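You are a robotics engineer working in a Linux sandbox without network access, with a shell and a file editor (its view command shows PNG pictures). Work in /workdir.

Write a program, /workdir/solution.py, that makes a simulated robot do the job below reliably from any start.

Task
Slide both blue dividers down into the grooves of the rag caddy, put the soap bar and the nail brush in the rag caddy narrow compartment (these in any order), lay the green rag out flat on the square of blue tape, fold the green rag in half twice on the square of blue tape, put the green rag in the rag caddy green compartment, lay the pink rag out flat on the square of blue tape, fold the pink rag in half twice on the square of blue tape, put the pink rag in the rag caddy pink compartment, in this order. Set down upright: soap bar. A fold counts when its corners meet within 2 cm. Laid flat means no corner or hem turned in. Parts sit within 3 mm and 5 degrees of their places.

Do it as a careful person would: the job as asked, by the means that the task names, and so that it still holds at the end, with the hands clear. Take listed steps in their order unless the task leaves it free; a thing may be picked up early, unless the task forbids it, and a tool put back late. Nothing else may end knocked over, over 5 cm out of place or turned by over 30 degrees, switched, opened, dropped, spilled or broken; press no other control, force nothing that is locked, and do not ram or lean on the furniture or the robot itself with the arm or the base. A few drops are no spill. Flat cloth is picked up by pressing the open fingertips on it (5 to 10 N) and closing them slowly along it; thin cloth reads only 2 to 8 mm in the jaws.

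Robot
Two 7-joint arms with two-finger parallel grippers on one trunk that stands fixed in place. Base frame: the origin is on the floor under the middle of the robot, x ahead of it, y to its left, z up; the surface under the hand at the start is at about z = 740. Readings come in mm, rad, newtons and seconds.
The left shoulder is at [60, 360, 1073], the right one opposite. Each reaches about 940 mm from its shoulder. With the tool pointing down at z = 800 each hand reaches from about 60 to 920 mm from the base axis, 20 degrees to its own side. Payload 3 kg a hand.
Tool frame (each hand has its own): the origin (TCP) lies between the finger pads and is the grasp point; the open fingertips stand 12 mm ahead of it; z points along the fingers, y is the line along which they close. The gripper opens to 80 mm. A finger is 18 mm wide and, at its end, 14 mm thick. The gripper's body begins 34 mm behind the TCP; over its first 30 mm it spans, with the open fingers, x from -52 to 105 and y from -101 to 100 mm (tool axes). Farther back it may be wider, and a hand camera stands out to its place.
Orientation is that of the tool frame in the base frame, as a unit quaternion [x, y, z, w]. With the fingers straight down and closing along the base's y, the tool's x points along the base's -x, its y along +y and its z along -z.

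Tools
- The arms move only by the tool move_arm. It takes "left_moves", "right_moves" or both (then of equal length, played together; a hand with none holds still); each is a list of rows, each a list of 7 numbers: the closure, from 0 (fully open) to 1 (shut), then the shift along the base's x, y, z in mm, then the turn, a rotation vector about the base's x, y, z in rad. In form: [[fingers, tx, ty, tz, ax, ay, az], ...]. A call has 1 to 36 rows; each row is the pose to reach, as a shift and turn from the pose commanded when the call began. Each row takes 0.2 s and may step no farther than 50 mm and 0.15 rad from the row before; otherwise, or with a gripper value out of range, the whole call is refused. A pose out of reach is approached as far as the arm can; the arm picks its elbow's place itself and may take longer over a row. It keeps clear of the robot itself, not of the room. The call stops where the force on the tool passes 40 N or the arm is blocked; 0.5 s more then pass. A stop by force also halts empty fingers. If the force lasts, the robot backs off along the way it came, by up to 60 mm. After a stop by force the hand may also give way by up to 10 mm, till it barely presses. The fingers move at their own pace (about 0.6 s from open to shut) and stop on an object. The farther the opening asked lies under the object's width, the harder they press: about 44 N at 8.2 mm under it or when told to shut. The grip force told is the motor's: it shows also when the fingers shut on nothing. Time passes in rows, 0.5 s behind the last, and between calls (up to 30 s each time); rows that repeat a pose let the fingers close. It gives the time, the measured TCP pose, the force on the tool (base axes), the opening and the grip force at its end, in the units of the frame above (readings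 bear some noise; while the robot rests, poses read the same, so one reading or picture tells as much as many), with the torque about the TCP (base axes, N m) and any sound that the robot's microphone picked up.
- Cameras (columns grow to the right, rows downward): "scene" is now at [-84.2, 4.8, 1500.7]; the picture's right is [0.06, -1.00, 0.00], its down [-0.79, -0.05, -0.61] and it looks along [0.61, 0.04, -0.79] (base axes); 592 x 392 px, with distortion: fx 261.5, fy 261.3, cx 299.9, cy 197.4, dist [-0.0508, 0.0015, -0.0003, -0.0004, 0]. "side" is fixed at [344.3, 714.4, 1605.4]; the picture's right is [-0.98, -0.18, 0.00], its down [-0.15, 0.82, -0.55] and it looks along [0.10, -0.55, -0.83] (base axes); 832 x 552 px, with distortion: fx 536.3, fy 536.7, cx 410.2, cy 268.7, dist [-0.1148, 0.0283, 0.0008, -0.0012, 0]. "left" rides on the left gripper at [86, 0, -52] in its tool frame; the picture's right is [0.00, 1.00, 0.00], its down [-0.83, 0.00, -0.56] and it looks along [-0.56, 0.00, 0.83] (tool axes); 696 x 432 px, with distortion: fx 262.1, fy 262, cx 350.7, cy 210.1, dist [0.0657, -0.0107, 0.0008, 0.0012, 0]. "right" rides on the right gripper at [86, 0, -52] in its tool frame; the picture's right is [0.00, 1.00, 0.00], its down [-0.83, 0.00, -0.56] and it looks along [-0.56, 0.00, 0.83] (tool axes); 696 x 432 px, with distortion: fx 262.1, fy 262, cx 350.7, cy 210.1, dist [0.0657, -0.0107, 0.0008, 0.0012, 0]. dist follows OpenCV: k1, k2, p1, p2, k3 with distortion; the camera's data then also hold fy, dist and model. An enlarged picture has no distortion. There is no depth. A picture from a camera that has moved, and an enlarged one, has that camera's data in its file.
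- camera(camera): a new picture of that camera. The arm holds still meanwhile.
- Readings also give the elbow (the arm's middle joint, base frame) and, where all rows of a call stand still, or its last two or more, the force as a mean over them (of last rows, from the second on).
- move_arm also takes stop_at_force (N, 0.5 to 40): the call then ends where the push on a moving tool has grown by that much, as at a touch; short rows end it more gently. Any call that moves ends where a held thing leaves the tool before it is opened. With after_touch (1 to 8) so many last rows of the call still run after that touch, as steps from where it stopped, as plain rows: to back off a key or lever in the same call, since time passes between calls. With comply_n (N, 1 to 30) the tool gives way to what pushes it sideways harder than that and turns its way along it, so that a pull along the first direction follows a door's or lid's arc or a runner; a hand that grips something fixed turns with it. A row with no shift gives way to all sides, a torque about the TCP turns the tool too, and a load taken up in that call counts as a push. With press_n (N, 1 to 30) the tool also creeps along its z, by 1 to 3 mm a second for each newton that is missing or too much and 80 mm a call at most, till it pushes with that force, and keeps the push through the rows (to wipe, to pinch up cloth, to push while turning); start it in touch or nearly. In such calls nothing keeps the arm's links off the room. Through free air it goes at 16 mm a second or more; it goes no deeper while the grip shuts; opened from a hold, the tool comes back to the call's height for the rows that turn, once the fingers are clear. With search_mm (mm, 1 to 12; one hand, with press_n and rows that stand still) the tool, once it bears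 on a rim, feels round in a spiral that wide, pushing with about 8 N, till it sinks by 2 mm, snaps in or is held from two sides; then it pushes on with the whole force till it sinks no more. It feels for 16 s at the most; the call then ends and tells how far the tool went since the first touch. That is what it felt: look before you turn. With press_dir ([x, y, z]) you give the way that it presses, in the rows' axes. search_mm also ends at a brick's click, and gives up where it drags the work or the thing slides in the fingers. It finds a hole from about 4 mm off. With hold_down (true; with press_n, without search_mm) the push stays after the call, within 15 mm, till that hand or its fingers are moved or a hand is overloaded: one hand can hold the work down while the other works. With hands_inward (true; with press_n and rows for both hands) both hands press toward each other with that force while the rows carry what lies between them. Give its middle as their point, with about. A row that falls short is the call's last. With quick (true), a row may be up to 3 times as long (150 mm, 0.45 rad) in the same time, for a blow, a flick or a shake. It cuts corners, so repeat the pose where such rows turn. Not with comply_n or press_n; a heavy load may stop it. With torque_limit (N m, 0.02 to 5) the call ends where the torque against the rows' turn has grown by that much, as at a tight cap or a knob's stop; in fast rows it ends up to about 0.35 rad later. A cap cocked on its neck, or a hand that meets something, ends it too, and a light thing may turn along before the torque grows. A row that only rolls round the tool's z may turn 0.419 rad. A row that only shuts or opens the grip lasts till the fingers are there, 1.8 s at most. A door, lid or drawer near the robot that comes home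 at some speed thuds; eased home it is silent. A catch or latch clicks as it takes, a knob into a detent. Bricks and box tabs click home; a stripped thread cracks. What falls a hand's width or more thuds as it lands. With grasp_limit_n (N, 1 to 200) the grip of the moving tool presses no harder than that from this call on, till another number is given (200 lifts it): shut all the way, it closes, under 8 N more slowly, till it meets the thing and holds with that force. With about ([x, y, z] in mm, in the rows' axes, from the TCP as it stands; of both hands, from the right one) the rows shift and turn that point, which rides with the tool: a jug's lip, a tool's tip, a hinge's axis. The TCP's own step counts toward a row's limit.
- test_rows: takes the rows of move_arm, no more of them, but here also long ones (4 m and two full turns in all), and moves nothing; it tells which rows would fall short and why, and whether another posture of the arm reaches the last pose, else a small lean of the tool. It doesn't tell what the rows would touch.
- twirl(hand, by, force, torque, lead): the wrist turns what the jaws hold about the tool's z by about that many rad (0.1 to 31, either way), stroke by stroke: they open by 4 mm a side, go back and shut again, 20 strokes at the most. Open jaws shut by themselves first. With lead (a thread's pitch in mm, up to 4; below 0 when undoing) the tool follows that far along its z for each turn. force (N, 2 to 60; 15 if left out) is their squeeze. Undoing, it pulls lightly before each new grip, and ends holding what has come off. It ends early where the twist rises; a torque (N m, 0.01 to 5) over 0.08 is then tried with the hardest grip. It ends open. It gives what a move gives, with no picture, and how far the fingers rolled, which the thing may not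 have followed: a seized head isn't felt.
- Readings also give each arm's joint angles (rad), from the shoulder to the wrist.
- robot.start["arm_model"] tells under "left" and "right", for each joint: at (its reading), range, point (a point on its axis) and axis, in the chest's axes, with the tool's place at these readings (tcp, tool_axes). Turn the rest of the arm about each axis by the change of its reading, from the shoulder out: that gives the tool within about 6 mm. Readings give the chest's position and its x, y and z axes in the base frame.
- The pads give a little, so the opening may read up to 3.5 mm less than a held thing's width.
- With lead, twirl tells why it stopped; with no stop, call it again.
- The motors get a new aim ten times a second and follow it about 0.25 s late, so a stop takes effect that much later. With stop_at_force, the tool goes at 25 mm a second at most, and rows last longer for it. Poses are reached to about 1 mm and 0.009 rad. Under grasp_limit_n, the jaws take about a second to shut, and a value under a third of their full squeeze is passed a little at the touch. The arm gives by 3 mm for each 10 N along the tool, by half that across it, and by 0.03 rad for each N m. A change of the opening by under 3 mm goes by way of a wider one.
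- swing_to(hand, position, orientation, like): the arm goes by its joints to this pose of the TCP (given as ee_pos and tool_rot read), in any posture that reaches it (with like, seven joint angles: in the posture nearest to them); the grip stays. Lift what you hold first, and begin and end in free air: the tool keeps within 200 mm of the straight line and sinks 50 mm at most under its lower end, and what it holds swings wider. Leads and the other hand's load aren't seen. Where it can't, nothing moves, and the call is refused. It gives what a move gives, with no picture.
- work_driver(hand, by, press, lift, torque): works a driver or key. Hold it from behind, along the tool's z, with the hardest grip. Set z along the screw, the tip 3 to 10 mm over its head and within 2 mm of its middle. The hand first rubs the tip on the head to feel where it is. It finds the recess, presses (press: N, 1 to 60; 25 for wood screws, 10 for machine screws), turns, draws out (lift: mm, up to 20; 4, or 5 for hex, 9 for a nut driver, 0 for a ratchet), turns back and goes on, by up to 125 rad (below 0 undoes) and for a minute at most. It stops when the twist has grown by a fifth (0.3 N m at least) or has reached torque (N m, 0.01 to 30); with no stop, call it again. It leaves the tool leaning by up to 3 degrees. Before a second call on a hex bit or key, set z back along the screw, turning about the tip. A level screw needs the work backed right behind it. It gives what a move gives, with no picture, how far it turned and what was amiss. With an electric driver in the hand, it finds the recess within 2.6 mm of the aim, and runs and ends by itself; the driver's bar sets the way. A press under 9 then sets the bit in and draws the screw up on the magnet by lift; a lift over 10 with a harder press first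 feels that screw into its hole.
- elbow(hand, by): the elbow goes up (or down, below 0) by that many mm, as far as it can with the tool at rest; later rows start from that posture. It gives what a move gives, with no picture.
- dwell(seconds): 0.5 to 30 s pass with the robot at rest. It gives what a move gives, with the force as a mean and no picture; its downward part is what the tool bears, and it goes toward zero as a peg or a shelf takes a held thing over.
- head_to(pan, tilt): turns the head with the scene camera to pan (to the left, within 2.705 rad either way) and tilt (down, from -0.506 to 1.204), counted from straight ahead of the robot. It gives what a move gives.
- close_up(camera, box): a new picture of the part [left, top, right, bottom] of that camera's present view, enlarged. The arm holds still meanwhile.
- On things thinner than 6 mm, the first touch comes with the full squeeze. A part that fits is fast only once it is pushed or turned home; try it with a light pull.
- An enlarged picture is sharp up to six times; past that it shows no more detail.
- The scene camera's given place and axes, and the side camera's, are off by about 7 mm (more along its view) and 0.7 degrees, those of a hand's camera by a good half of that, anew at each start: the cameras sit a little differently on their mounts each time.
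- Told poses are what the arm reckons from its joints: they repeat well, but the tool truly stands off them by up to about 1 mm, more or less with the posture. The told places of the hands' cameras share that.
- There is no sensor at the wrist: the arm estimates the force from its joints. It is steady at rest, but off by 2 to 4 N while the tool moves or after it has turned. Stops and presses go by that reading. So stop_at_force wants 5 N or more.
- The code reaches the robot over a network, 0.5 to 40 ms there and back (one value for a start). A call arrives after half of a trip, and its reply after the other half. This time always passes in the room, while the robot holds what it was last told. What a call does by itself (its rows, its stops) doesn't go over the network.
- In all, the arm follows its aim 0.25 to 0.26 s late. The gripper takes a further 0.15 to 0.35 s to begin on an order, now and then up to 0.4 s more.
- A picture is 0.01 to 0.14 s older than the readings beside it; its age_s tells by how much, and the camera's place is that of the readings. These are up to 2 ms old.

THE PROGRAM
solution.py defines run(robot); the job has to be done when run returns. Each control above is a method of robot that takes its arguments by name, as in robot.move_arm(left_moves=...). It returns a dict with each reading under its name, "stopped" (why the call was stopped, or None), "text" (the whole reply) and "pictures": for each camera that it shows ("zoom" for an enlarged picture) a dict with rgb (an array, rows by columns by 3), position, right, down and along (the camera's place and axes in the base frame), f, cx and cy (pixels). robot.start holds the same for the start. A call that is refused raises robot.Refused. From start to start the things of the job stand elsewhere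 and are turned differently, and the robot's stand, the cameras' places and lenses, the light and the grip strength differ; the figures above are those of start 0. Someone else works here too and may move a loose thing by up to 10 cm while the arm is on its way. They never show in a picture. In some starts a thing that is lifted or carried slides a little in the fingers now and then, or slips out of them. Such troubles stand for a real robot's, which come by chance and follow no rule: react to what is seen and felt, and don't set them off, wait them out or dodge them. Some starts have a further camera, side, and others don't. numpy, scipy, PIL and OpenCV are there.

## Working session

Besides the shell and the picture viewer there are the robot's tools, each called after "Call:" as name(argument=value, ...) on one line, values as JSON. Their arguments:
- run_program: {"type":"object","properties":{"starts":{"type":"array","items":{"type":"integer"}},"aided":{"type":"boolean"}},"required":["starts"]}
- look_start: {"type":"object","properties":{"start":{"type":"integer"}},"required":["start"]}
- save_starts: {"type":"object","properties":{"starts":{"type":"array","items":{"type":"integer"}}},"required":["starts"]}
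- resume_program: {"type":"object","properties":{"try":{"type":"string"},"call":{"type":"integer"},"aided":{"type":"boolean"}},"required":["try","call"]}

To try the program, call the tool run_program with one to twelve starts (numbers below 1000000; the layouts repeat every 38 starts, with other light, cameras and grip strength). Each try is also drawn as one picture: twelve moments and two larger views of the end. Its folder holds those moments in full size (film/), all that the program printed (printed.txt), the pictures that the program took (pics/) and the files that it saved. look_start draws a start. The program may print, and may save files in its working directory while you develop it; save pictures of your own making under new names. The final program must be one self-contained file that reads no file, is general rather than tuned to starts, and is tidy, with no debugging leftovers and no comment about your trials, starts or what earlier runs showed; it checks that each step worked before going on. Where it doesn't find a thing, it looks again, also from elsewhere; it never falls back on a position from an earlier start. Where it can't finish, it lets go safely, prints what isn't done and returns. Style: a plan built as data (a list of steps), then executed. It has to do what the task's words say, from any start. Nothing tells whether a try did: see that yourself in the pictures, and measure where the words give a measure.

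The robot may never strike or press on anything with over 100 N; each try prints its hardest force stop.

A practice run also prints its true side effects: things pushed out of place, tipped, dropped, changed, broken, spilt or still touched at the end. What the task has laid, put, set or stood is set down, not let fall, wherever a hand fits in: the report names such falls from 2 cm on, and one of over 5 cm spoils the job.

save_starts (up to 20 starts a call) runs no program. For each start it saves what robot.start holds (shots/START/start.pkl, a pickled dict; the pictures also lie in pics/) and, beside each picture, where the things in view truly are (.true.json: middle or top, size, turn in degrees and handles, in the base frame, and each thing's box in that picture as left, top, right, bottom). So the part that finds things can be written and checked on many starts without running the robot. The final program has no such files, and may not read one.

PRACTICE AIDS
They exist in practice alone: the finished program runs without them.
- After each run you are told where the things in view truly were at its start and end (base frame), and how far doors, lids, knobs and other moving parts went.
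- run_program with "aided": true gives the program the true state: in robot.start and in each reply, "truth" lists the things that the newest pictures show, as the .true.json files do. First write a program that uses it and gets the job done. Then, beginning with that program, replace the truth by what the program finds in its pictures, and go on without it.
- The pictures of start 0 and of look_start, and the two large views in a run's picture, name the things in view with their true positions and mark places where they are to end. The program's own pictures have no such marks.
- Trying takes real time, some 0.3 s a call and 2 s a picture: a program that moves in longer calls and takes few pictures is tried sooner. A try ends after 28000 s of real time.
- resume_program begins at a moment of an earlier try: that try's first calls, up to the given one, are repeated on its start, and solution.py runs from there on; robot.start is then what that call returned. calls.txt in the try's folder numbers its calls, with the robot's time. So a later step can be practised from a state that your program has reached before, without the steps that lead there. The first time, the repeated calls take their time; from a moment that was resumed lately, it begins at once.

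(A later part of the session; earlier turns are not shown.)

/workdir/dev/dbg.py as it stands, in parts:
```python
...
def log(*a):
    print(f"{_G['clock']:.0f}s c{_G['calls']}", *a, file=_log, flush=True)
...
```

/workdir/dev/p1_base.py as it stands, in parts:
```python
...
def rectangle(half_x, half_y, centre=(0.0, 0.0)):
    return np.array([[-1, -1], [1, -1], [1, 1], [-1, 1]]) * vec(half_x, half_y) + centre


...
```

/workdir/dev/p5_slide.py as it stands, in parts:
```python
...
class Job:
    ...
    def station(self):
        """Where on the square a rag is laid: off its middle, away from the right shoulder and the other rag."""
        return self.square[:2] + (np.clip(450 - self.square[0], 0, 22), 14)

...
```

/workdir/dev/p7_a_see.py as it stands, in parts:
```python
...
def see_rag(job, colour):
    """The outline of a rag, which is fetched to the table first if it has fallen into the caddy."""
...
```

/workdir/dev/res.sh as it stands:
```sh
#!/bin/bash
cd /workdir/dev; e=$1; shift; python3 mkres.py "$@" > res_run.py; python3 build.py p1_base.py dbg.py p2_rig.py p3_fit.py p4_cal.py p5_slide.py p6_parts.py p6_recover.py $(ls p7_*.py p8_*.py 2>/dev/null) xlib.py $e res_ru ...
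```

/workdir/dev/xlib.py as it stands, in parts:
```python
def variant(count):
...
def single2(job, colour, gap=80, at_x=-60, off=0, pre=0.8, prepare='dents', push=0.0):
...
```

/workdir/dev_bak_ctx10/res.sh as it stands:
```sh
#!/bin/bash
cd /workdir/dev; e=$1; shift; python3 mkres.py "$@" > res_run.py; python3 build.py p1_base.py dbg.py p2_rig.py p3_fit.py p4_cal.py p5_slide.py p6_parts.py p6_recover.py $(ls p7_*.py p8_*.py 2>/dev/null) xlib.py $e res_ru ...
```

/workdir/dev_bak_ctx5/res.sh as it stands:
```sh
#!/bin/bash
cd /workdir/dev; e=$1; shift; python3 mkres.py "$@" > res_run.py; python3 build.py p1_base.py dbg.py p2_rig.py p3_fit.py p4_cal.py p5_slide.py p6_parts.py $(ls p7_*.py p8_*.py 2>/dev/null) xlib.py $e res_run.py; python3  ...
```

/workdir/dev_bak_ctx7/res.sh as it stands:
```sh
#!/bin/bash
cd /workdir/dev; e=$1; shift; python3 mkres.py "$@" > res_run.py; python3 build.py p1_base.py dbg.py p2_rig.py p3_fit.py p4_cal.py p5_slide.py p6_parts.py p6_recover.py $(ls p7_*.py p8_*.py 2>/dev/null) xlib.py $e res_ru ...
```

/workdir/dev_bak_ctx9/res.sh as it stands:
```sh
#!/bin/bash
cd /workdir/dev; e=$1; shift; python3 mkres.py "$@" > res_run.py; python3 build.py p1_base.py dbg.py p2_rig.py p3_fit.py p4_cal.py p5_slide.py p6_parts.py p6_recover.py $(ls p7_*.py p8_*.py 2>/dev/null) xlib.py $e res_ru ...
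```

```bash
cd /workdir/dev; cat p2_rig.py; cat p9_plan.py p9_run.py; cat t_s.py
```

```text
# ---------------------------------------------------------------- the robot

NEAREST, FARTHEST, STRETCHED = 340.0, 770.0, 795.0
TRAVEL = TABLE + 150
AT_EASE = [-0.4, -0.1, 0.4, 2.0, 0.0, 1.3, -0.1]


def reach_of(hand, xy):
    return norm(np.asarray(xy)[:2] - SHOULDER[hand])


def reaches(hand, xy, near=NEAREST, far=FARTHEST):
    return near <= reach_of(hand, xy) <= far


def within_reach(hand, xy):
    outward = np.asarray(xy)[:2] - SHOULDER[hand]
    return SHOULDER[hand] + unit(outward) * np.clip(norm(outward), NEAREST + 20, FARTHEST - 20)


def eased(hand, xy, radius=NEAREST):
    """The place, moved ahead as far as it takes to keep the radius from the shoulder."""
    aside = xy[1] - SHOULDER[hand][1]
    return vec(max(xy[0], SHOULDER[hand][0] + math.sqrt(max(radius ** 2 - aside ** 2, 0))), xy[1])


def middle_yaw(hand, xy):
    """The yaw at which the last joint is in the middle of its range."""
    return bearing(np.asarray(xy)[:2] - SHOULDER[hand]) - SIGN[hand] * math.pi / 4


def wrist_room(hand, xy, yaw):
    return 2.86 - abs(yaw - middle_yaw(hand, xy))


def easy_yaw(hand, xy, yaw, period=math.pi):
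    """Of the yaws that are the same but for the period, the one that suits the wrist best."""
    best = middle_yaw(hand, xy) + SIGN[hand] * (0.38 if period < 4 else 0.0)
    return best + wrap(yaw - best, period)


def facing(hand):
    """The yaw at which a hand closes along x and its camera looks toward the other hand."""
    return -SIGN[hand] * QUARTER


def lean(hand, xy, yaw):
    """Pitch and roll that stretch the arm's reach to a far point, or ease the elbow at a near one."""
    outward = np.asarray(xy)[:2] - SHOULDER[hand]
    amount = np.interp(norm(outward), (240, 330, 780, 835, 880), (-0.3, 0, 0, 0.22, 0.55))
    ahead = heading(yaw)
    return {"pitch": -amount * unit(outward) @ ahead, "roll": amount * unit(outward) @ left_of(ahead)}


def attitude(yaw, pitch, roll):
    """Fingers down and closing across the heading yaw; pitch leans the tips toward the hand's camera."""
    return turn([0, 0, yaw]) @ turn([roll, 0, 0]) @ turn([0, pitch, 0]) @ DOWN


def angles_of(axes):
    yaw, roll, pitch = Rotation.from_matrix(axes @ DOWN).as_euler("ZXY")
    return yaw, pitch, roll


class Aim:
    """A waypoint of one hand; what is left out stays as it is.

    pace is the longest step of a row, and rows the least count of them; a gentle move starts and ends softly."""

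    def __init__(self, place=None, yaw=None, pitch=None, roll=None, gap=None, pace=48.0, rows=1, gentle=False):
        self.values = list([None] * 3 if place is None else place) + [yaw, pitch, roll, gap]
        self.pace, self.rows, self.gentle = pace, rows, gentle

    def after(self, before):
        return np.array([b if v is None else v for v, b in zip(self.values, before)], float)


def height(z, **options):
    return Aim((None, None, z), **options)


def parking(hand):
    return vec(580, SIGN[hand] * 385, TABLE + 410)


class Arm:
    """An arm's joints. They follow the tool by the least motion, so the way of the elbow can be foreseen."""

    def __init__(self, start, hand):
        model, chest = start["arm_model"][hand], frame(start["chest position"], np.transpose(start["chest axes"]))
        self.hand, self.zero, self.limits = hand, np.array(model["at"]), np.transpose(model["range"])
        self.points = carried(chest, model["point"])
        self.axes = np.array([chest[:3, :3] @ unit(axis) for axis in model["axis"]])
        self.tool = chest @ frame(model["tcp"], np.transpose(model["tool_axes"]))

    def chain(self, joints):
        """A point on each joint's axis, the axes, and the tool's frame."""
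        moved, points, axes = np.eye(4), [], []
        for point, axis, rotation in zip(self.points, self.axes, turn(self.axes * (joints - self.zero)[:, None])):
            points.append(carried(moved, point))
            axes.append(moved[:3, :3] @ axis)
            moved = moved @ frame(point - rotation @ point, rotation)
        return np.array(points), np.array(axes), moved @ self.tool

    def follow(self, joints, tool):
        points, axes, now = self.chain(joints)
        slopes = np.r_[np.cross(axes, now[:3, 3] - points).T / 1000, axes.T]
        miss = np.r_[(tool[:3, 3] - now[:3, 3]) / 1000, rotvec_of(tool[:3, :3] @ now[:3, :3].T)]
        return joints + np.clip(slopes.T @ np.linalg.solve(slopes @ slopes.T + 1e-4 * np.eye(6), miss), -0.6, 0.6)

    def elbow(self, joints):
        """The elbow's place, and how far it stands outward of the upright plane through shoulder and wrist."""
        points = self.chain(joints)[0]
        outward = SIGN[self.hand] * left_of(unit(points[5, :2] - points[0, :2]))
        return points[3], (points[3, :2] - points[0, :2]) @ outward

    def manages(self, *states):
        """Whether it gets from its parking place through the states with room in all joints and a bent wrist."""
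        joints, before = np.array(AT_EASE), np.r_[parking(self.hand), 0, 0, 0]
        for state in states:
            for step in np.linspace(before, state, 9)[[*range(1, 9), 8]]:
                joints = self.follow(joints, frame(step[:3], attitude(*step[3:])))
            if self.cramped(joints) or joints[5] < 0.3 or joints[3] < 0.5:
                return False
            before = state
        return True

    def cramped(self, joints):
        return (joints < self.limits[0] + 0.1).any() or (joints > self.limits[1] - 0.1).any()

    def strays(self, joints, wall):
        place, swivel = self.elbow(joints)
        return place[1] < wall + 115 or abs(swivel) > (60 if self.cramped(joints) else 190)


class Rig:
    """The arms and cameras, in absolute poses: place, yaw, pitch, roll and the gap between the fingers."""

    def __init__(self, robot):
        self.robot = robot
        self.reading = robot.start
        self.arms = {hand: Arm(robot.start, hand) for hand in HANDS}
        self.wall = -540.0
        self.gap = {hand: self.width(hand) for hand in HANDS}
        self.fix = {camera: np.zeros(6) for camera in HANDS + ("scene",)}
        self.wood, self.wide = {}, {}
        for camera in self.fix:
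            if camera not in robot.start["pictures"]: continue  #D
            self.wide[camera] = View(robot.start["pictures"][camera], camera, self.fix[camera])
            self.wood[camera] = self.wide[camera].wood = wood_tint(self.wide[camera])

    def place(self, hand):
        return np.array(self.reading[hand + "_ee_pos"], float)

    def tool(self, hand):
        return frame(self.place(hand), Rotation.from_quat(self.reading[hand + "_tool_rot"]).as_matrix())

    def force(self, hand):
        return np.array(self.reading[hand + "_contact_force"], float)

    def width(self, hand):
        return float(self.reading[hand + "_width"])

    def joints(self, hand):
        return np.array(self.reading[hand + "_joint angles"], float)

    def state(self, hand):
        """Place, yaw, pitch, roll and gap; the last joint tells which way round the yaw has gone."""
        yaw, pitch, roll = angles_of(self.tool(hand)[:3, :3])
        rough = bearing(self.place(hand)[:2] - SHOULDER[hand]) + SIGN[hand] * self.joints(hand)[6]
        return np.r_[self.place(hand), rough + wrap(yaw - rough), pitch, roll, self.gap[hand]]

    def call(self, control, **arguments):
        reply = getattr(self.robot, control)(**arguments)
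        if "left_ee_pos" in reply:
            self.reading = reply
        dbg_reply(self, control, reply)  #D
        return reply

    def clear_rows(self, hand, track):
        """How many rows of a track the arm can follow before its elbow strays. Raises the elbow first if that may help."""
        arm = self.arms[hand]
        for raised in (False, True):
            joints = self.joints(hand)
            for count, state in enumerate(track):
                joints = arm.follow(joints, frame(state[:3], attitude(*state[3:6])))
                if arm.strays(joints, self.wall):
                    break
            else:
                return len(track)
            log('   strays', hand, count, 'of', len(track), arm.elbow(joints), joints.round(2).tolist(), 'now', arm.elbow(self.joints(hand))[1].round())  #D
            if raised or abs(arm.elbow(self.joints(hand))[1]) < 20:
                return max(count, 3)
            self.call("elbow", hand=hand, by=300)

    def move(self, paths, rest=0, **options):
        """Takes each hand in paths through its list of aims, in step. Returns why it stopped, or None."""
        tracks = {hand: [self.state(hand)] for hand in paths}
        for index in range(max(len(path) for path in paths.values())):
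            aims = {hand: path[index] if index < len(path) else Aim() for hand, path in paths.items()}
            changes = {hand: aim.after(tracks[hand][-1]) - tracks[hand][-1] for hand, aim in aims.items()}
            gentle = any(aim.gentle for aim in aims.values())
            steps = max(max(norm(c[:3]) / aims[h].pace, (norm(c[3:5]) + abs(c[5])) / 0.14) for h, c in changes.items())
            count = max(math.ceil(steps * (1.9 if gentle else 1)), *(aim.rows for aim in aims.values()))
            shares = np.arange(1, count + 1) / count
            if gentle:
                shares = shares ** 3 * (10 - 15 * shares + 6 * shares ** 2)
            for hand, track in tracks.items():
                track += list(track[-1] + shares[:, None] * changes[hand])
        for track in tracks.values():
            track += [track[-1]] * rest
        while any(len(track) > 1 for track in tracks.values()):
            count, rows = min(self.clear_rows(hand, track[1:37]) for hand, track in tracks.items()), {}
            for hand, track in tracks.items():
                origin, part = track[0], track[1:count + 1]
                del track[:len(part)]
                rows[hand + "_moves"] = [
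                    [float(np.clip(1 - s[6] / 80, 0, 1)), *(s[:3] - origin[:3]).tolist(),
                     *rotvec_of(attitude(*s[3:6]) @ attitude(*origin[3:6]).T).tolist()] for s in part]
                self.gap[hand] = part[-1][6]
            stopped = self.call("move_arm", **rows, **options)["stopped"]
            if stopped:
                return stopped
        return None

    def go(self, hand, *aims, **options):
        return self.move({hand: list(aims)}, **options)

    def aim_at(self, hand, tool, **options):
        """The aim that brings the tool to a frame, by the shorter way round."""
        yaw, pitch, roll = angles_of(tool[:3, :3])
        return Aim(tool[:3, 3], easy_yaw(hand, tool[:3, 3], yaw, 2 * math.pi), pitch, roll, **options)

    def travel(self, hand, xy, z, yaw, pitch=0.0, roll=0.0, gap=None, pace=48.0):
        """Rises clear of the things on the table, crosses over and comes down at the place."""
        start = self.place(hand)
        level = max(z, min(start[2], TRAVEL + 60), TRAVEL if norm(start[:2] - xy[:2]) > 30 else 0)
        aims = [height(level, pace=pace)] if start[2] < level - 20 and start[2] < TRAVEL else []
        middle = (start[:2] + xy[:2]) / 2
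        if reach_of(hand, middle) < NEAREST and norm(start[:2] - xy[:2]) > 150:
            aims.append(Aim(at(within_reach(hand, middle), level), pace=pace))
        aims.append(Aim(at(xy, level), yaw, pitch, roll, gap, pace))
        if level > z:
            aims.append(height(z, pace=pace))
        return self.go(hand, *aims, rest=1)

    def park(self, *hands):
        """Raises the hands out of the scene camera's way and brings strayed elbows back."""
        spots = {hand: parking(hand) for hand in hands or HANDS}
        away = [hand for hand, spot in spots.items() if norm(self.place(hand) - spot) > 15]
        if away:
            self.move({h: [Aim(at(eased(h, self.place(h)), max(self.place(h)[2], TRAVEL))),
                           Aim(at(eased(h, self.place(h)[:2] + (0, SIGN[h] * 70)), max(self.place(h)[2], TRAVEL + 60))),
                           Aim(spots[h], 0, 0, 0)] for h in away})
        for hand in away:
            if np.abs(self.joints(hand) - AT_EASE).max() > 0.45:
                try:
                    self.call("swing_to", hand=hand, position=spots[hand].tolist(), orientation=[0, 1, 0, 0], like=AT_EASE)
                except self.robot.Refused:
                    pass

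    def look(self, camera):
        picture = self.call("camera", camera=camera)["pictures"][camera]
        self.wide[camera] = View(picture, camera, self.fix[camera], self.wood[camera])
        return self.wide[camera]

    def zoom(self, camera, points):
        """A close-up that takes in the points. A hand's camera must have had a look from its present pose."""
        wide = self.wide[camera]
        wide.correct(self.fix[camera])
        pixels = wide.project(points).reshape(-1, 2)
        low, high = pixels.min(axis=0), pixels.max(axis=0)
        half = wide.size / 2 * np.clip(np.max((high - low + 4) / wide.size), 1 / 6, 1)
        middle = np.clip((low + high) / 2, half, wide.size - half)
        box = [int(v) for v in np.r_[np.floor(middle - half), np.floor(middle + half)]]
        picture = self.call("close_up", camera=camera, box=box)["pictures"]["zoom"]
        return View(picture, camera, self.fix[camera], self.wood[camera])

    def overview(self, low, high):
        """The scene camera's close-up of a part of the table."""
        low, high = np.asarray(low, float), np.asarray(high, float)
        return self.zoom("scene", box_corners(at((high - low) / 2, 15), at((low + high) / 2, TABLE + 15)))


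# ---------------------------------------------------------------- the plan

# If a step fails, the work is taken up again back steps before it, till the step has had its tries.
Step = collections.namedtuple("Step", "title action arguments back tries", defaults=((), 0, 2))


def take_stock(job):
    survey(job, job.caddy, job.board)
    for colour in MATS:
        sight_rag(job, colour)


def make_plan(job):
    plan = [
        Step("find the square of tape", find_square),
        Step("find the caddy, the board and the rags", take_stock),
        Step("slide the caddy clear of the square", place_caddy),
        Step("bring the board within reach", fetch_board),
        Step("measure the caddy", learn_caddy),
        Step("slide the first divider into its grooves", install, (job.dividers[0], seat_divider, GROOVES[0])),
        Step("slide the second divider into its grooves", install, (job.dividers[1], seat_divider, GROOVES[1])),
        Step("put the nail brush in the narrow compartment", install, (job.brush, stand_brush, -22.0)),
        Step("stand the soap bar in the narrow compartment", install, (job.soap, stand_soap, 33.0)),
    ]
    for colour in ("green", "pink"):
        plan += [
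            Step(f"lay the {colour} rag out flat", lay_flat, (colour,)),
            Step(f"fold the {colour} rag in half", fold_once, (colour,), 1, 6),
            Step(f"fold the {colour} rag in half again", fold_again, (colour,), 2, 6),
            Step(f"put the {colour} rag in its compartment", stow, (colour,), 3, 4),
        ]
    return plan + [Step("slide the board and the caddy back", put_back)]


def let_go(job, step):
    """Sets down whatever the hands hold after a step has failed, and takes them away."""
    if step.action in (lay_flat, fold_once, fold_again, stow):
        set_down_cloth(job)
        job.rags.pop(step.arguments[0], None)
    elif step.action is install:
        empty_hands(job)
    else:
        open_hands(job.rig, HANDS, 80)
    job.rig.park()


def attempt(job, action, *arguments):
    """Runs an action. Returns what went wrong, or None."""
    try:
        action(job, *arguments)
    except Dropped:
        log('SETBACK', action.__name__, job.rig.width('left'), job.rig.width('right'))  #D
        return "the thing slipped, or did not come to lie as it should"
    except Exception as error:
        import traceback; log('TROUBLE' if isinstance(error, Trouble) else 'CRASH ' + traceback.format_exc(), error)  #D
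        return str(error) or type(error).__name__
    return None


def run(robot):
    dbg_truth(robot.start)  #D
    job = Job(robot)
    _G['job'] = job  #D
    plan, failures, index = make_plan(job), collections.Counter(), 0
    while index < len(plan):
        step = plan[index]
        log('=====', step.title); dbg_state(job)  #D
        fault = attempt(job, step.action, *step.arguments)
        if fault is None:
            index += 1
            continue
        attempt(job, let_go, step)
        failures[index] += 1
        if failures[index] >= step.tries:
            print(f"Stopped at '{step.title}': {fault}.")
            print("Not done:", "; ".join(later.title for later in plan[index:-1] or plan[-1:]) + ".")
            if index < len(plan) - 1 and attempt(job, put_back):
                print(f"Also not done: {plan[-1].title}.")
            break
        index -= step.back
    job.rig.park()
    job.rig.look('scene'); log('done'); dbg_end(job)  #D
_run = run  #D
def run(robot):  #D
    try: _run(robot)  #D
    except Cap: pass  #D
import glob,cv2,numpy as np,re,sys
w=int(sys.argv[1]); rows=[]
for r in sys.argv[2:]:
    fs=sorted(glob.glob(f'/workdir/runs/{r}_start*/d*_shot.jpg'),key=lambda f:int(re.search(r'/d(\d+)_',f)[1]))
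    ims=[]
    for f in fs:
        im=cv2.imread(f)
        if im.shape[1]==696:
            lab=im[-36:,:200].copy(); im=np.ascontiguousarray(im[::-1,::-1][:330,100:600]); im[-36:,:200]=lab
        ims.append(cv2.resize(im,(w,int(w*0.66)),interpolation=cv2.INTER_AREA))
    rows.append(np.hstack(ims))
W=max(r.shape[1] for r in rows)
cv2.imwrite('/tmp/m.png',np.vstack([np.pad(r,((0,0),(0,W-r.shape[1]),(0,0))) for r in rows]))
```

```bash
cd /workdir/runs; for r in $(ls -d 04[6-9]_* 05*_* 06*_* 07*_*); do if grep -q "SINGLE\|INVERTED" $r/printed.txt; then echo "== $r"; grep -E "variant|strip|ready|pinched|hung|open|down|pressed|SINGLE|INVERTED" $r/printed.txt | cut -c1-170; fi; done | head -150
```

```text
(no output)
```

```bash
cd /workdir/runs; ls | tail -30; ls 070_start2; cat 070_start2/printed.txt | head; sed -n 1,60p ../dev/dbg.py
```

```text
043_start55
043_start56
044_start2
045_start2
046_start2
047_start2
048_start2
049_start2
050_start2
051_start2
052_start2
053_start2
054_start2
055_start2
056_start2
057_start2
058_start2
059_start2
060_start2
061_start2
062_start2
063_start2
064_start2
065_start2
066_start2
067_start2
068_start2
069_start2
070_start2
071_start2
arms.txt
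calls.txt
d01_strip.jpg
d01_strip.pkl
d02_shot.jpg
d03_shot.jpg
d04_shot.jpg
d05_shot.jpg
film
film.png
log.txt
pics
printed.txt
solution.py
states.pkl


import time, pickle
_log = open('log.txt', 'w')
_arms = open('arms.txt', 'w')
_G = {'n': 0, 'truth': {}, 'clock': 0, 'calls': 0}
np.set_printoptions(precision=1, suppress=True, linewidth=200)
def log(*a):
    print(f"{_G['clock']:.0f}s c{_G['calls']}", *a, file=_log, flush=True)
class Cap(BaseException): pass
def dbg_reply(rig, control, reply):
    if reply.get('clock', 0) > _G.get('cap', 1e9): log('CAP'); print('CAP'); raise Cap
    _G['calls'] += 1
    _G['clock'] = reply.get('clock', _G['clock'])
    if reply.get('stopped'): log('   STOP', reply['stopped'][8:75])
    extra = [l for l in reply['text'].split('\n') if control == 'move_arm' and not l.startswith(('clock', 'left_', 'right_', 'chest', 'head', 'left joints', 'right joints', 'stopped', 'hardest', 'stops so'))]
    if extra: log('   TEXT', ' | '.join(extra)[:220])
    dbg_truth(reply)
    if control in ('move_arm', 'elbow', 'swing_to'):
        print(_G['calls'], control, *[f"{h[0]} {rig.place(h).round().astype(int).tolist()} e{np.round(reply[h + '_elbow']).astype(int).tolist()} s{rig.arms[h].elbow(rig.joints(h))[1]:.0f} q{rig.joints(h).round(2).tolist()}" for h in HANDS], file=_arms, flush=True)
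def dbg_truth(reply):
    if reply.get('truth'):
        _G['truth'].pop('dividers', None) if any(t['name'] == 'divider' for t in reply['truth']) else None
        for t in reply['truth']:
            if t['name'] == 'divider': _G['truth'].setdefault('dividers', []).append(t)
            else: _G['truth'][t['name']] = t
def tpose(name):
    t = _G['truth'].get(name)
    return vec(*(t.get('centre') or t['top'])[:2], math.radians(t['yaw'])) if t else None
def dbg_pose(tag, name, *poses):
    t = tpose(name)
    log(tag, name, _G.get('fit'), *[np.r_[p[:2], math.degrees(p[2])] if t is None else np.r_[p[:2] - t[:2], math.degrees(wrap(p[2] - t[2]))] for p in poses])
def dbg_box(tag, name, placed):
    ts = _G['truth'].get('dividers', []) if name == 'divider' else [_G['truth'][name]] if name in _G['truth'] else []
    t = min(ts, key=lambda t: norm(t['centre'] - placed[:3, 3])) if ts else None
    log(tag, name, _G.get('fit'), placed[:3, 3], 'tilt', round(math.degrees(math.acos(min(1, placed[2, 2]))), 1), *(['err', placed[:3, 3] - t['centre'], 'true tilt', t['tilt']] if t else []))
def say(rig, tag, *hands):
    log(tag, *[f"| {h[0]} p{rig.place(h)} y{math.degrees(rig.state(h)[3]):.1f} F{rig.force(h)} w{rig.width(h)}" for h in hands or HANDS])
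def true_rag(colour):
    t = _G['truth'].get(colour + ' rag')
    if not t: return None
    c = np.array(t['own_corners'])
    log('      TRUE', colour, c.astype(int).tolist(), 'sides', np.round(np.linalg.norm(c - np.roll(c, -1, 0), axis=1)).astype(int).tolist(), 'open', t['lies_open'], 'top', t['top_z'])
    return c
def dbg_top(top, tag, lines=(), dots=(), colour=None):
    im = np.ascontiguousarray(np.clip(top.rgb * top.seen[..., None], 0, 255).astype(np.uint8)[::-1, ::-1, ::-1])
    def px(P):
        c = top.cells(np.array(P)); return np.rint(np.stack([top.seen.shape[1] - 1 - c[..., 1], top.seen.shape[0] - 1 - c[..., 0]], -1)).astype(np.int32)
    for l in lines: cv2.polylines(im, [px(l)], True, (255, 255, 255), 1)
    for d in dots: cv2.circle(im, tuple(px(d).tolist()), 4, (0, 0, 255), -1)
    t = _G['truth'].get(str(colour) + ' rag')
    for i, c in enumerate(t['own_corners'] if t else []):
        cv2.circle(im, tuple(px(c).tolist()), 3, (0, 0, 0), 1); cv2.putText(im, str(i), tuple((px(c) + 4).tolist()), 0, 0.45, (0, 0, 0))
    _G['n'] += 1
    cv2.putText(im, f"{_G['n']} {tag}", (4, im.shape[0] - 6), 0, 0.6, (0, 255, 255), 2)
    cv2.imwrite(f"d{_G['n']:02d}_{tag.split()[0]}.jpg", im)
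def keep(views, tag, **more):
    out = [dict(rgb=v.rgb.astype(np.uint8), camera=v.camera, view=dict(position=v.place, right=v.axes[0], down=v.axes[1], along=v.axes[2], f=v.focal[0], fy=v.focal[1], cx=v.centre[0], cy=v.centre[1], dist=v.dist), wood=v.wood, truth=dict(_G['truth']), **more) for v in views]
    _G['n'] += 1
    pickle.dump(out, open(f"k{_G['n']:02d}_{tag}.pkl", 'wb'))
```

```bash
cd /workdir/runs; for r in $(ls -d 04[6-9]_* 05*_* 06*_* 07*_*); do if grep -q "SINGLE\|INVERTED" $r/log.txt; then echo "== $r"; grep -E "variant| strip \[|ready|pinched|hung|open |down|pressed|SINGLE|INVERTED" $r/log.txt | cut -d' ' -f3- | cut -c1-130 | sed 's/, /,/g'; fi; done | head -150
```

```text
== 046_start2
variant {'gap': 68}
pressed | l p[440.   -9.8 754.2] y-89.2 F[0.3 1.6 4.1] w30.0 | r p[ 443.4 -236.7  753.9] y91.1 F[ 0.3 -2.1  6. ] w30.0
pinched | l p[440.1  -9.9 754.2] y-89.2 F[ 2.2 -0.4  4.7] w2.7 | r p[ 444.3 -235.8  753.9] y91.3 F[ 1.  -0.1  7.4] w2.5
strip [[-1,132,8],[-8,132,6],[-11,-130,1],[-5,-132,8]] top 758.0
pressed [np.float64(9.9),np.float64(11.7)]
pinched [[-1,103,6],[-12,107,7],[-10,-102,1],[-4,-102,9]] top 768.0
hung [[-7,-2,18],[-31,-6,7],[-22,-22,19],[-16,-26,22]] top 888.0
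down [[-8,17,1],[-28,1,1],[-19,7,3],[-10,6,11]] top 783.0
open [[-9,16,1],[-28,1,1],[-19,7,4],[-11,7,12]] top 768.0
INVERTED green spread 24.2 [[498,-123,741],[479,-138,741],[488,-132,744],[496,-132,752]] top 768.0 open 0.26
== 047_start2
variant {'gap': 80,'off': (4,-3)}
pressed | l p[440.7  -9.  754.2] y-88.9 F[0.2 1.9 8. ] w30.0 | r p[ 444.3 -237.4  754. ] y91.0 F[ 0.1 -1.5  3.3] w30.0
pinched | l p[440.5  -9.3 754.1] y-88.9 F[0.8 0.7 6. ] w2.9 | r p[ 444.1 -236.7  753.9] y91.0 F[ 0.4 -1.   6.1] w2.7
strip [[-1,132,8],[-7,132,6],[-11,-131,1],[-5,-132,8]] top 759.0
pressed [np.float64(8.8),np.float64(11.2)]
pinched [[0,96,6],[-9,100,7],[-11,-95,1],[-8,-96,9]] top 771.0
hung [[-22,5,12],[-44,5,3],[-17,-18,26],[-14,-30,29]] top 884.0
down [[-18,17,1],[-48,15,1],[-5,24,1],[-5,23,10]] top 786.0
open [[-18,17,1],[-48,16,1],[-5,23,1],[-3,22,8]] top 770.0
INVERTED green spread 45.9 [[488,-122,741],[458,-123,741],[501,-116,741],[503,-117,748]] top 770.0 open 0.26
== 051_start2
variant {'gap': 80}
strip [[-1,131,8],[-7,131,5],[-12,-131,1],[-5,-132,8]] top 761.0
pressed 5.7
pinched [[-3,96,8],[-9,95,6],[-11,-94,1],[-3,-95,8]] top 772.0
hung [[0,22,39],[-16,9,31],[-19,-14,31],[-7,-23,36]] top 897.0
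open [[11,36,1],[-5,22,1],[-10,20,5],[-2,21,13]] top 772.0
SINGLE green spread 26.7 [[515,-103,741],[499,-117,741],[494,-119,745],[502,-118,753]] top 772.0 open 0.23
== 052_start2
variant {'gap': 62}
strip [[-1,131,8],[-7,131,5],[-12,-131,1],[-5,-132,8]] top 761.0
pressed 7.0
pinched [[-2,105,8],[-8,105,6],[-13,-107,1],[-6,-107,9]] top 774.0
hung [[6,8,37],[-11,2,30],[-25,-18,24],[-14,-36,33]] top 896.0
open [[12,25,1],[-1,14,1],[-10,7,5],[1,13,14]] top 779.0
SINGLE green spread 28.7 [[516,-114,741],[503,-125,741],[494,-132,745],[505,-126,754]] top 779.0 open 0.25
== 053_start2
variant {'gap': 80,'off': 4,'at_x': -58}
strip [[-1,131,8],[-7,131,5],[-12,-131,1],[-5,-132,8]] top 761.0
pressed 6.3
pinched [[1,92,9],[-6,93,6],[-8,-99,1],[-1,-99,7]] top 779.0
hung [[-9,25,39],[-22,8,33],[-13,-13,21],[-7,-19,23]] top 890.0
open [[2,41,1],[-15,24,1],[-6,10,1],[-2,10,6]] top 773.0
SINGLE green spread 32.0 [[506,-98,741],[489,-115,741],[498,-129,741],[502,-129,746]] top 773.0 open 0.26
== 054_start2
variant {'gap': 80,'push': 3.5,'insets': (-116,-14)}
strip [[-1,131,8],[-7,131,5],[-12,-131,1],[-5,-132,8]] top 761.0
pressed [np.float64(12.3),np.float64(14.6)]
pinched [[-2,94,8],[-10,95,5],[-10,-94,1],[-2,-95,9]] top 771.0
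hung [[-9,6,24],[-24,0,23],[-21,-22,24],[-16,-28,28]] top 884.0
open [[-9,39,1],[-21,31,1],[-12,21,1],[-8,19,8]] top 787.0
INVERTED green spread 21.2 [[495,-100,741],[483,-108,741],[492,-118,741],[496,-120,748]] top 787.0 open 0.25
SQUEEZED green spread 21.2 [[495,-100,741],[483,-108,741],[492,-118,741],[496,-120,748]] top 787.0 open 0.25
== 055_start2
variant {'gap': 56}
strip [[-1,131,8],[-7,131,5],[-12,-131,1],[-5,-132,8]] top 761.0
pressed [np.float64(9.9),np.float64(11.3)]
pinched [[-3,108,8],[-9,108,6],[-11,-106,1],[-3,-108,9]] top 767.0
hung [[-4,4,23],[-28,-4,9],[-23,-23,25],[-13,-28,29]] top 893.0
open [[-8,16,1],[-30,-4,1],[-21,7,4],[-11,7,12]] top 767.0
INVERTED green spread 29.7 [[496,-123,741],[474,-143,741],[483,-132,744],[493,-132,752]] top 767.0 open 0.27
SQUEEZED green spread 29.7 [[496,-123,741],[474,-143,741],[483,-132,744],[493,-132,752]] top 767.0 open 0.27
== 056_start2
variant {'gap': 80,'off': (3,-2)}
strip [[-1,131,8],[-7,131,5],[-12,-131,1],[-5,-132,8]] top 761.0
pressed [np.float64(10.5),np.float64(11.3)]
pinched [[-2,96,7],[-12,99,6],[-10,-95,1],[-3,-96,9]] top 769.0
hung [[-9,7,23],[-39,6,8],[-12,-20,27],[-5,-27,31]] top 886.0
open [[-12,25,1],[-48,19,1],[-6,24,2],[-2,21,9]] top 764.0
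INVERTED green spread 46.7 [[492,-114,741],[456,-120,741],[498,-115,742],[502,-118,749]] top 764.0 open 0.27
SQUEEZED green spread 46.7 [[492,-114,741],[456,-120,741],[498,-115,742],[502,-118,749]] top 764.0 open 0.27
== 057_start2
variant {'push': 6}
strip [[-1,131,8],[-7,131,5],[-12,-131,1],[-5,-132,8]] top 761.0
pressed [array([-0.3, 2.5,16.5]),array([-3.1,-3.1,23.1])] [[0.02,0.17,-0.1],[-0.47,-0.02,-0.34]]
pinched [[-1,98,8],[-8,98,5],[-9,-95,1],[-2,-98,9]] top 770.0
hung [[1,-3,21],[-13,-8,20],[-30,-27,13],[-22,-36,18]] top 882.0
down [[-6,34,1],[-14,30,1],[-27,15,1],[-20,14,11]] top 787.0
open [[-6,35,1],[-14,30,1],[-27,14,1],[-20,13,11]] top 779.0
INVERTED green spread 29.7 [[498,-119,741],[490,-124,741],[477,-140,741],[484,-141,751]] top 779.0 open 0.24
== 058_start2
variant {'push': 6,'rows': 10}
strip [[-1,131,8],[-7,131,5],[-12,-131,1],[-5,-132,8]] top 761.0
pressed [array([-1. , 2.8,19.7]),array([-1.9,-1.9,20.5])] [[0.17,0.29,-0.05],[-0.55,-0.01,-0.33]]
pinched [[-1,98,8],[-8,98,5],[-7,-95,1],[0,-97,8]] top 769.0
hung [[0,-4,22],[-10,-5,21],[-26,-21,11],[-21,-34,15]] top 881.0
down [[-7,35,1],[-14,31,1],[-21,16,1],[-16,13,10]] top 786.0
open [[-7,35,1],[-14,30,1],[-21,16,1],[-15,12,10]] top 774.0
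INVERTED green spread 26.0 [[497,-119,741],[490,-124,741],[483,-138,741],[489,-142,750]] top 774.0 open 0.25
== 059_start2
variant {'push': 8,'off': (-5,-5)}
strip [[-1,131,8],[-7,131,5],[-12,-131,1],[-5,-132,8]] top 761.0
pressed [array([-0.7, 4.4,22.3]),array([-3.8,-3.3,29. ])] [[0.2,0.23,-0.09],[-0.56,-0.01,-0.33]]
pinched [[2,89,5],[-11,101,7],[-5,-92,1],[2,-94,8]] top 771.0
hung [[0,11,10],[-19,20,6],[-23,-12,18],[-15,-19,24]] top 880.0
down [[-6,24,1],[-21,8,1],[-15,32,4],[-8,31,11]] top 788.0
open [[-6,24,1],[-22,8,1],[-15,32,4],[-8,31,12]] top 773.0
INVERTED green spread 29.1 [[498,-130,741],[482,-146,741],[489,-122,744],[496,-123,752]] top 773.0 open 0.27
== 069_start2
variant {}
strip [[-1,131,8],[-7,131,5],[-12,-131,1],[-5,-132,8]] top 761.0
ready [[-13,135,8],[-19,133,5],[-29,-127,1],[-21,-129,8]] top 761.0
pressed 3.9 [-0.07,-0.05,-0.04]
pinched [[-6,95,8],[-11,97,6],[-25,-92,1],[-18,-94,7]] top 771.0
hung [[-4,-7,27],[-18,-6,11],[-24,-20,36],[-21,-31,38]] top 896.0
open [[8,33,1],[-19,11,1],[-14,35,5],[-7,37,10]] top 786.0
SINGLE green spread 34.8 [[512,-121,741],[485,-143,741],[490,-119,745],[497,-117,750]] top 786.0 open 0.27
== 070_start2
variant {'prepare': 'pinch'}
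strip [[-1,131,8],[-7,131,5],[-12,-131,1],[-5,-132,8]] top 761.0
ready [[-12,129,8],[-17,129,5],[-20,-133,1],[-13,-135,8]] top 762.0
pressed 3.6 [0.09,-0.04,-0.01]
pinched [[-8,89,8],[-14,89,6],[-15,-95,1],[-8,-96,8]] top 781.0
hung [[2,14,42],[-15,12,33],[-19,-11,32],[-9,-21,37]] top 896.0
open [[4,44,1],[-10,30,1],[-14,31,5],[-7,34,12]] top 778.0
SINGLE green spread 22.6 [[508,-110,741],[494,-124,741],[490,-123,745],[497,-120,752]] top 778.0 open 0.24
== 071_start2
variant {'prepare': 'iron','at_x': -52,'gap': 68}
strip [[-1,131,8],[-7,131,5],[-12,-131,1],[-5,-132,8]] top 761.0
ready [[-15,131,8],[-18,129,5],[-25,-132,1],[-17,-133,8]] top 756.0
pressed 3.9 [0.0,-0.03,-0.07]
pinched [[-3,97,9],[-7,96,6],[-20,-112,1],[-5,-95,7]] top 772.0
hung [[-7,6,31],[-18,5,28],[-24,-7,10],[-3,-28,38]] top 898.0
open [[6,37,1],[-12,23,1],[-15,4,3],[7,33,8]] top 770.0
SINGLE green spread 39.2 [[510,-117,741],[492,-131,741],[489,-150,743],[511,-121,748]] top 770.0 open 0.27
```

```bash
cd /workdir/dev; cat > x2.py <<'E'

def exp(job, tag):
    colour = 'green'
    options = [dict(push=3), dict(push=5.5), dict(push=5.5, gap=66)][variant(3)]
    log('variant', options)
    job.rags[colour] = rectangle(90, 150, job.station()); job.outline = see_rag(job, colour)
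    single2(job, colour, prepare='none', off=-2, **options)
E
cat > rs.sh <<'E'
#!/bin/bash
cd /workdir/runs; for n in "$@"; do r=$(ls -d ${n}_*); echo "== $r"; grep -E "variant| strip \[|pinched \[|hung|open |down|pressed|widths|SINGLE|INVERTED|OVER|STOP|strays|Trace|Error|Dropped" $r/log.txt | cut -d' ' -f3- | cut -c1-130 | sed 's/, /,/g'; done
E
chmod +x rs.sh; echo 0 > counter; ./res.sh x2.py 045:2:174
```

```text
3020 lines
```

Call:
resume_program(try="045_start2", call=174, aided=true)

```text
start 2: the program ran to its end; ended at 371 s after 17 calls; force stops 0; side effects: none; picture: runs/072_start2/film.png
truly, at the start (base frame, mm): rag caddy middle [420.0, 228.0, 760.0], turned 179.0 degrees; divider middle [660.0, -221.0, 769.0], turned 40.0 degrees; divider middle [631.0, -188.0, 769.0], turned 40.0 degrees; soap bar middle [747.0, -119.0, 764.0], turned 130.0 degrees; rag caddy narrow compartment top [417.0, 54.0, 746.0], turned 179.0 degrees; nail brush middle [796.0, -77.0, 764.0], turned 130.0 degrees; green rag middle [353.0, -435.0, 758.0], its own corners [[291.0, -530.0, 741.0], [336.0, -447.0, 741.0], [355.0, -308.0, 741.0], [341.0, -489.0, 771.0]], 27% lying open; square of blue tape top [440.0, -140.0, 740.0], turned -90.0 degrees; rag caddy green compartment top [422.0, 337.0, 746.0], turned 179.0 degrees; pink rag middle [575.0, -434.0, 759.0], its own corners [[623.0, -445.0, 741.0], [584.0, -342.0, 750.0], [528.0, -341.0, 741.0], [549.0, -554.0, 741.0]], 34% lying open; rag caddy pink compartment top [419.0, 163.0, 746.0], turned 179.0 degrees; divider board middle [695.0, -163.0, 750.0], turned 40.0 degrees
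truly, at the end (base frame, mm): rag caddy middle [459.0, 327.0, 760.0], turned 179.0 degrees; divider middle [799.0, -360.0, 769.0], turned 41.0 degrees; divider middle [771.0, -327.0, 769.0], turned 41.0 degrees; soap bar middle [887.0, -258.0, 764.0], turned 131.0 degrees; rag caddy narrow compartment top [457.0, 154.0, 746.0], turned 179.0 degrees; nail brush middle [935.0, -216.0, 764.0], turned 131.0 degrees; green rag middle [438.0, -72.0, 747.0], its own corners [[514.0, -137.0, 741.0], [493.0, -143.0, 746.0], [496.0, -122.0, 745.0], [504.0, -120.0, 749.0]], 26% lying open; square of blue tape top [440.0, -140.0, 740.0], turned -90.0 degrees; rag caddy green compartment top [460.0, 436.0, 746.0], turned 179.0 degrees; pink rag middle [575.0, -434.0, 759.0], its own corners [[623.0, -445.0, 741.0], [584.0, -342.0, 750.0], [528.0, -341.0, 741.0], [549.0, -554.0, 741.0]], 34% lying open; rag caddy pink compartment top [458.0, 263.0, 746.0], turned 179.0 degrees
```

Call:
resume_program(try="045_start2", call=174, aided=true)

```text
start 2: the program ran to its end; ended at 370 s after 17 calls; force stops 0; side effects: none; picture: runs/073_start2/film.png
truly, at the start (base frame, mm): rag caddy middle [420.0, 228.0, 760.0], turned 179.0 degrees; divider middle [660.0, -221.0, 769.0], turned 40.0 degrees; divider middle [631.0, -188.0, 769.0], turned 40.0 degrees; soap bar middle [747.0, -119.0, 764.0], turned 130.0 degrees; rag caddy narrow compartment top [417.0, 54.0, 746.0], turned 179.0 degrees; nail brush middle [796.0, -77.0, 764.0], turned 130.0 degrees; green rag middle [353.0, -435.0, 758.0], its own corners [[291.0, -530.0, 741.0], [336.0, -447.0, 741.0], [355.0, -308.0, 741.0], [341.0, -489.0, 771.0]], 27% lying open; square of blue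 tape top [440.0, -140.0, 740.0], turned -90.0 degrees; rag caddy green compartment top [422.0, 337.0, 746.0], turned 179.0 degrees; pink rag middle [575.0, -434.0, 759.0], its own corners [[623.0, -445.0, 741.0], [584.0, -342.0, 750.0], [528.0, -341.0, 741.0], [549.0, -554.0, 741.0]], 34% lying open; rag caddy pink compartment top [419.0, 163.0, 746.0], turned 179.0 degrees; divider board middle [695.0, -163.0, 750.0], turned 40.0 degrees
truly, at the end (base frame, mm): rag caddy middle [459.0, 327.0, 760.0], turned 179.0 degrees; divider middle [799.0, -360.0, 769.0], turned 41.0 degrees; divider middle [771.0, -327.0, 769.0], turned 41.0 degrees; soap bar middle [887.0, -258.0, 764.0], turned 131.0 degrees; rag caddy narrow compartment top [457.0, 154.0, 746.0], turned 179.0 degrees; nail brush middle [935.0, -216.0, 764.0], turned 131.0 degrees; green rag middle [432.0, -65.0, 747.0], its own corners [[497.0, -130.0, 741.0], [479.0, -139.0, 741.0], [491.0, -122.0, 743.0], [495.0, -123.0, 751.0]], 26% lying open; square of blue tape top [440.0, -140.0, 740.0], turned -90.0 degrees; rag caddy green compartment top [460.0, 436.0, 746.0], turned 179.0 degrees; pink rag middle [575.0, -434.0, 759.0], its own corners [[623.0, -445.0, 741.0], [584.0, -342.0, 750.0], [528.0, -341.0, 741.0], [549.0, -554.0, 741.0]], 34% lying open; rag caddy pink compartment top [458.0, 263.0, 746.0], turned 179.0 degrees
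```

Call:
resume_program(try="045_start2", call=174, aided=true)

```text
start 2: the program ran to its end; ended at 371 s after 17 calls; force stops 0; side effects: none; picture: runs/074_start2/film.png
truly, at the start (base frame, mm): rag caddy middle [420.0, 228.0, 760.0], turned 179.0 degrees; divider middle [660.0, -221.0, 769.0], turned 40.0 degrees; divider middle [631.0, -188.0, 769.0], turned 40.0 degrees; soap bar middle [747.0, -119.0, 764.0], turned 130.0 degrees; rag caddy narrow compartment top [417.0, 54.0, 746.0], turned 179.0 degrees; nail brush middle [796.0, -77.0, 764.0], turned 130.0 degrees; green rag middle [353.0, -435.0, 758.0], its own corners [[291.0, -530.0, 741.0], [336.0, -447.0, 741.0], [355.0, -308.0, 741.0], [341.0, -489.0, 771.0]], 27% lying open; square of blue tape top [440.0, -140.0, 740.0], turned -90.0 degrees; rag caddy green compartment top [422.0, 337.0, 746.0], turned 179.0 degrees; pink rag middle [575.0, -434.0, 759.0], its own corners [[623.0, -445.0, 741.0], [584.0, -342.0, 750.0], [528.0, -341.0, 741.0], [549.0, -554.0, 741.0]], 34% lying open; rag caddy pink compartment top [419.0, 163.0, 746.0], turned 179.0 degrees; divider board middle [695.0, -163.0, 750.0], turned 40.0 degrees
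truly, at the end (base frame, mm): rag caddy middle [459.0, 327.0, 760.0], turned 179.0 degrees; divider middle [799.0, -360.0, 769.0], turned 41.0 degrees; divider middle [771.0, -327.0, 769.0], turned 41.0 degrees; soap bar middle [887.0, -258.0, 764.0], turned 131.0 degrees; rag caddy narrow compartment top [457.0, 154.0, 746.0], turned 179.0 degrees; nail brush middle [935.0, -216.0, 764.0], turned 131.0 degrees; green rag middle [442.0, -72.0, 747.0], its own corners [[511.0, -124.0, 741.0], [494.0, -133.0, 741.0], [518.0, -110.0, 741.0], [517.0, -116.0, 749.0]], 25% lying open; square of blue tape top [440.0, -140.0, 740.0], turned -90.0 degrees; rag caddy green compartment top [460.0, 436.0, 746.0], turned 179.0 degrees; pink rag middle [575.0, -434.0, 759.0], its own corners [[623.0, -445.0, 741.0], [584.0, -342.0, 750.0], [528.0, -341.0, 741.0], [549.0, -554.0, 741.0]], 34% lying open; rag caddy pink compartment top [458.0, 263.0, 746.0], turned 179.0 degrees
```

```bash
cd /workdir/dev; ./rs.sh 072 073 074; python3 t_s.py 330 072 073 074
```

```text
== 072_start2
variant {'push': 3}
strip [[-1,131,8],[-7,131,5],[-12,-131,1],[-5,-132,8]] top 761.0
pressed 7.6 [-0.07,-0.19,0.04]
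widths 4.2
pinched [[1,109,8],[-5,109,6],[-12,-97,1],[-4,-98,8]] top 775.0
hung [[2,10,9],[-13,9,5],[-14,-7,30],[-7,-18,33]] top 891.0
widths 4.0
open [[10,17,1],[-11,11,6],[-8,32,5],[0,34,9]] top 779.0
SINGLE green spread 25.7 [[514,-137,741],[496,-122,745],[493,-143,746],[504,-120,749]] top 779.0 open 0.26
== 073_start2
variant {'push': 5.5}
strip [[-1,131,8],[-7,131,5],[-12,-131,1],[-5,-132,8]] top 761.0
pressed 14.8 [-0.01,-0.18,0.09]
widths 4.2
pinched [[2,88,15],[-4,89,7],[-12,-96,1],[-4,-98,8]] top 782.0
hung [[-19,36,18],[-29,17,13],[-18,-7,27],[-10,-16,29]] top 892.0
widths 4.0
open [[-7,24,1],[-25,15,1],[-13,32,3],[-9,31,11]] top 772.0
SINGLE green spread 24.7 [[497,-130,741],[479,-139,741],[491,-122,743],[495,-123,751]] top 772.0 open 0.26
== 074_start2
variant {'push': 5.5,'gap': 66}
strip [[-1,131,8],[-7,131,5],[-12,-131,1],[-5,-132,8]] top 761.0
pressed 14.4 [0.03,-0.22,0.02]
widths 4.4
pinched [[1,97,8],[-5,97,6],[-9,-103,1],[-1,-103,8]] top 775.0
hung [[7,27,34],[-13,17,25],[11,-14,46],[4,-34,42]] top 886.0
widths 4.4
open [[7,30,1],[-10,21,1],[14,44,1],[13,38,9]] top 772.0
SINGLE green spread 33.2 [[511,-124,741],[494,-133,741],[518,-110,741],[517,-116,749]] top 772.0 open 0.25
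```

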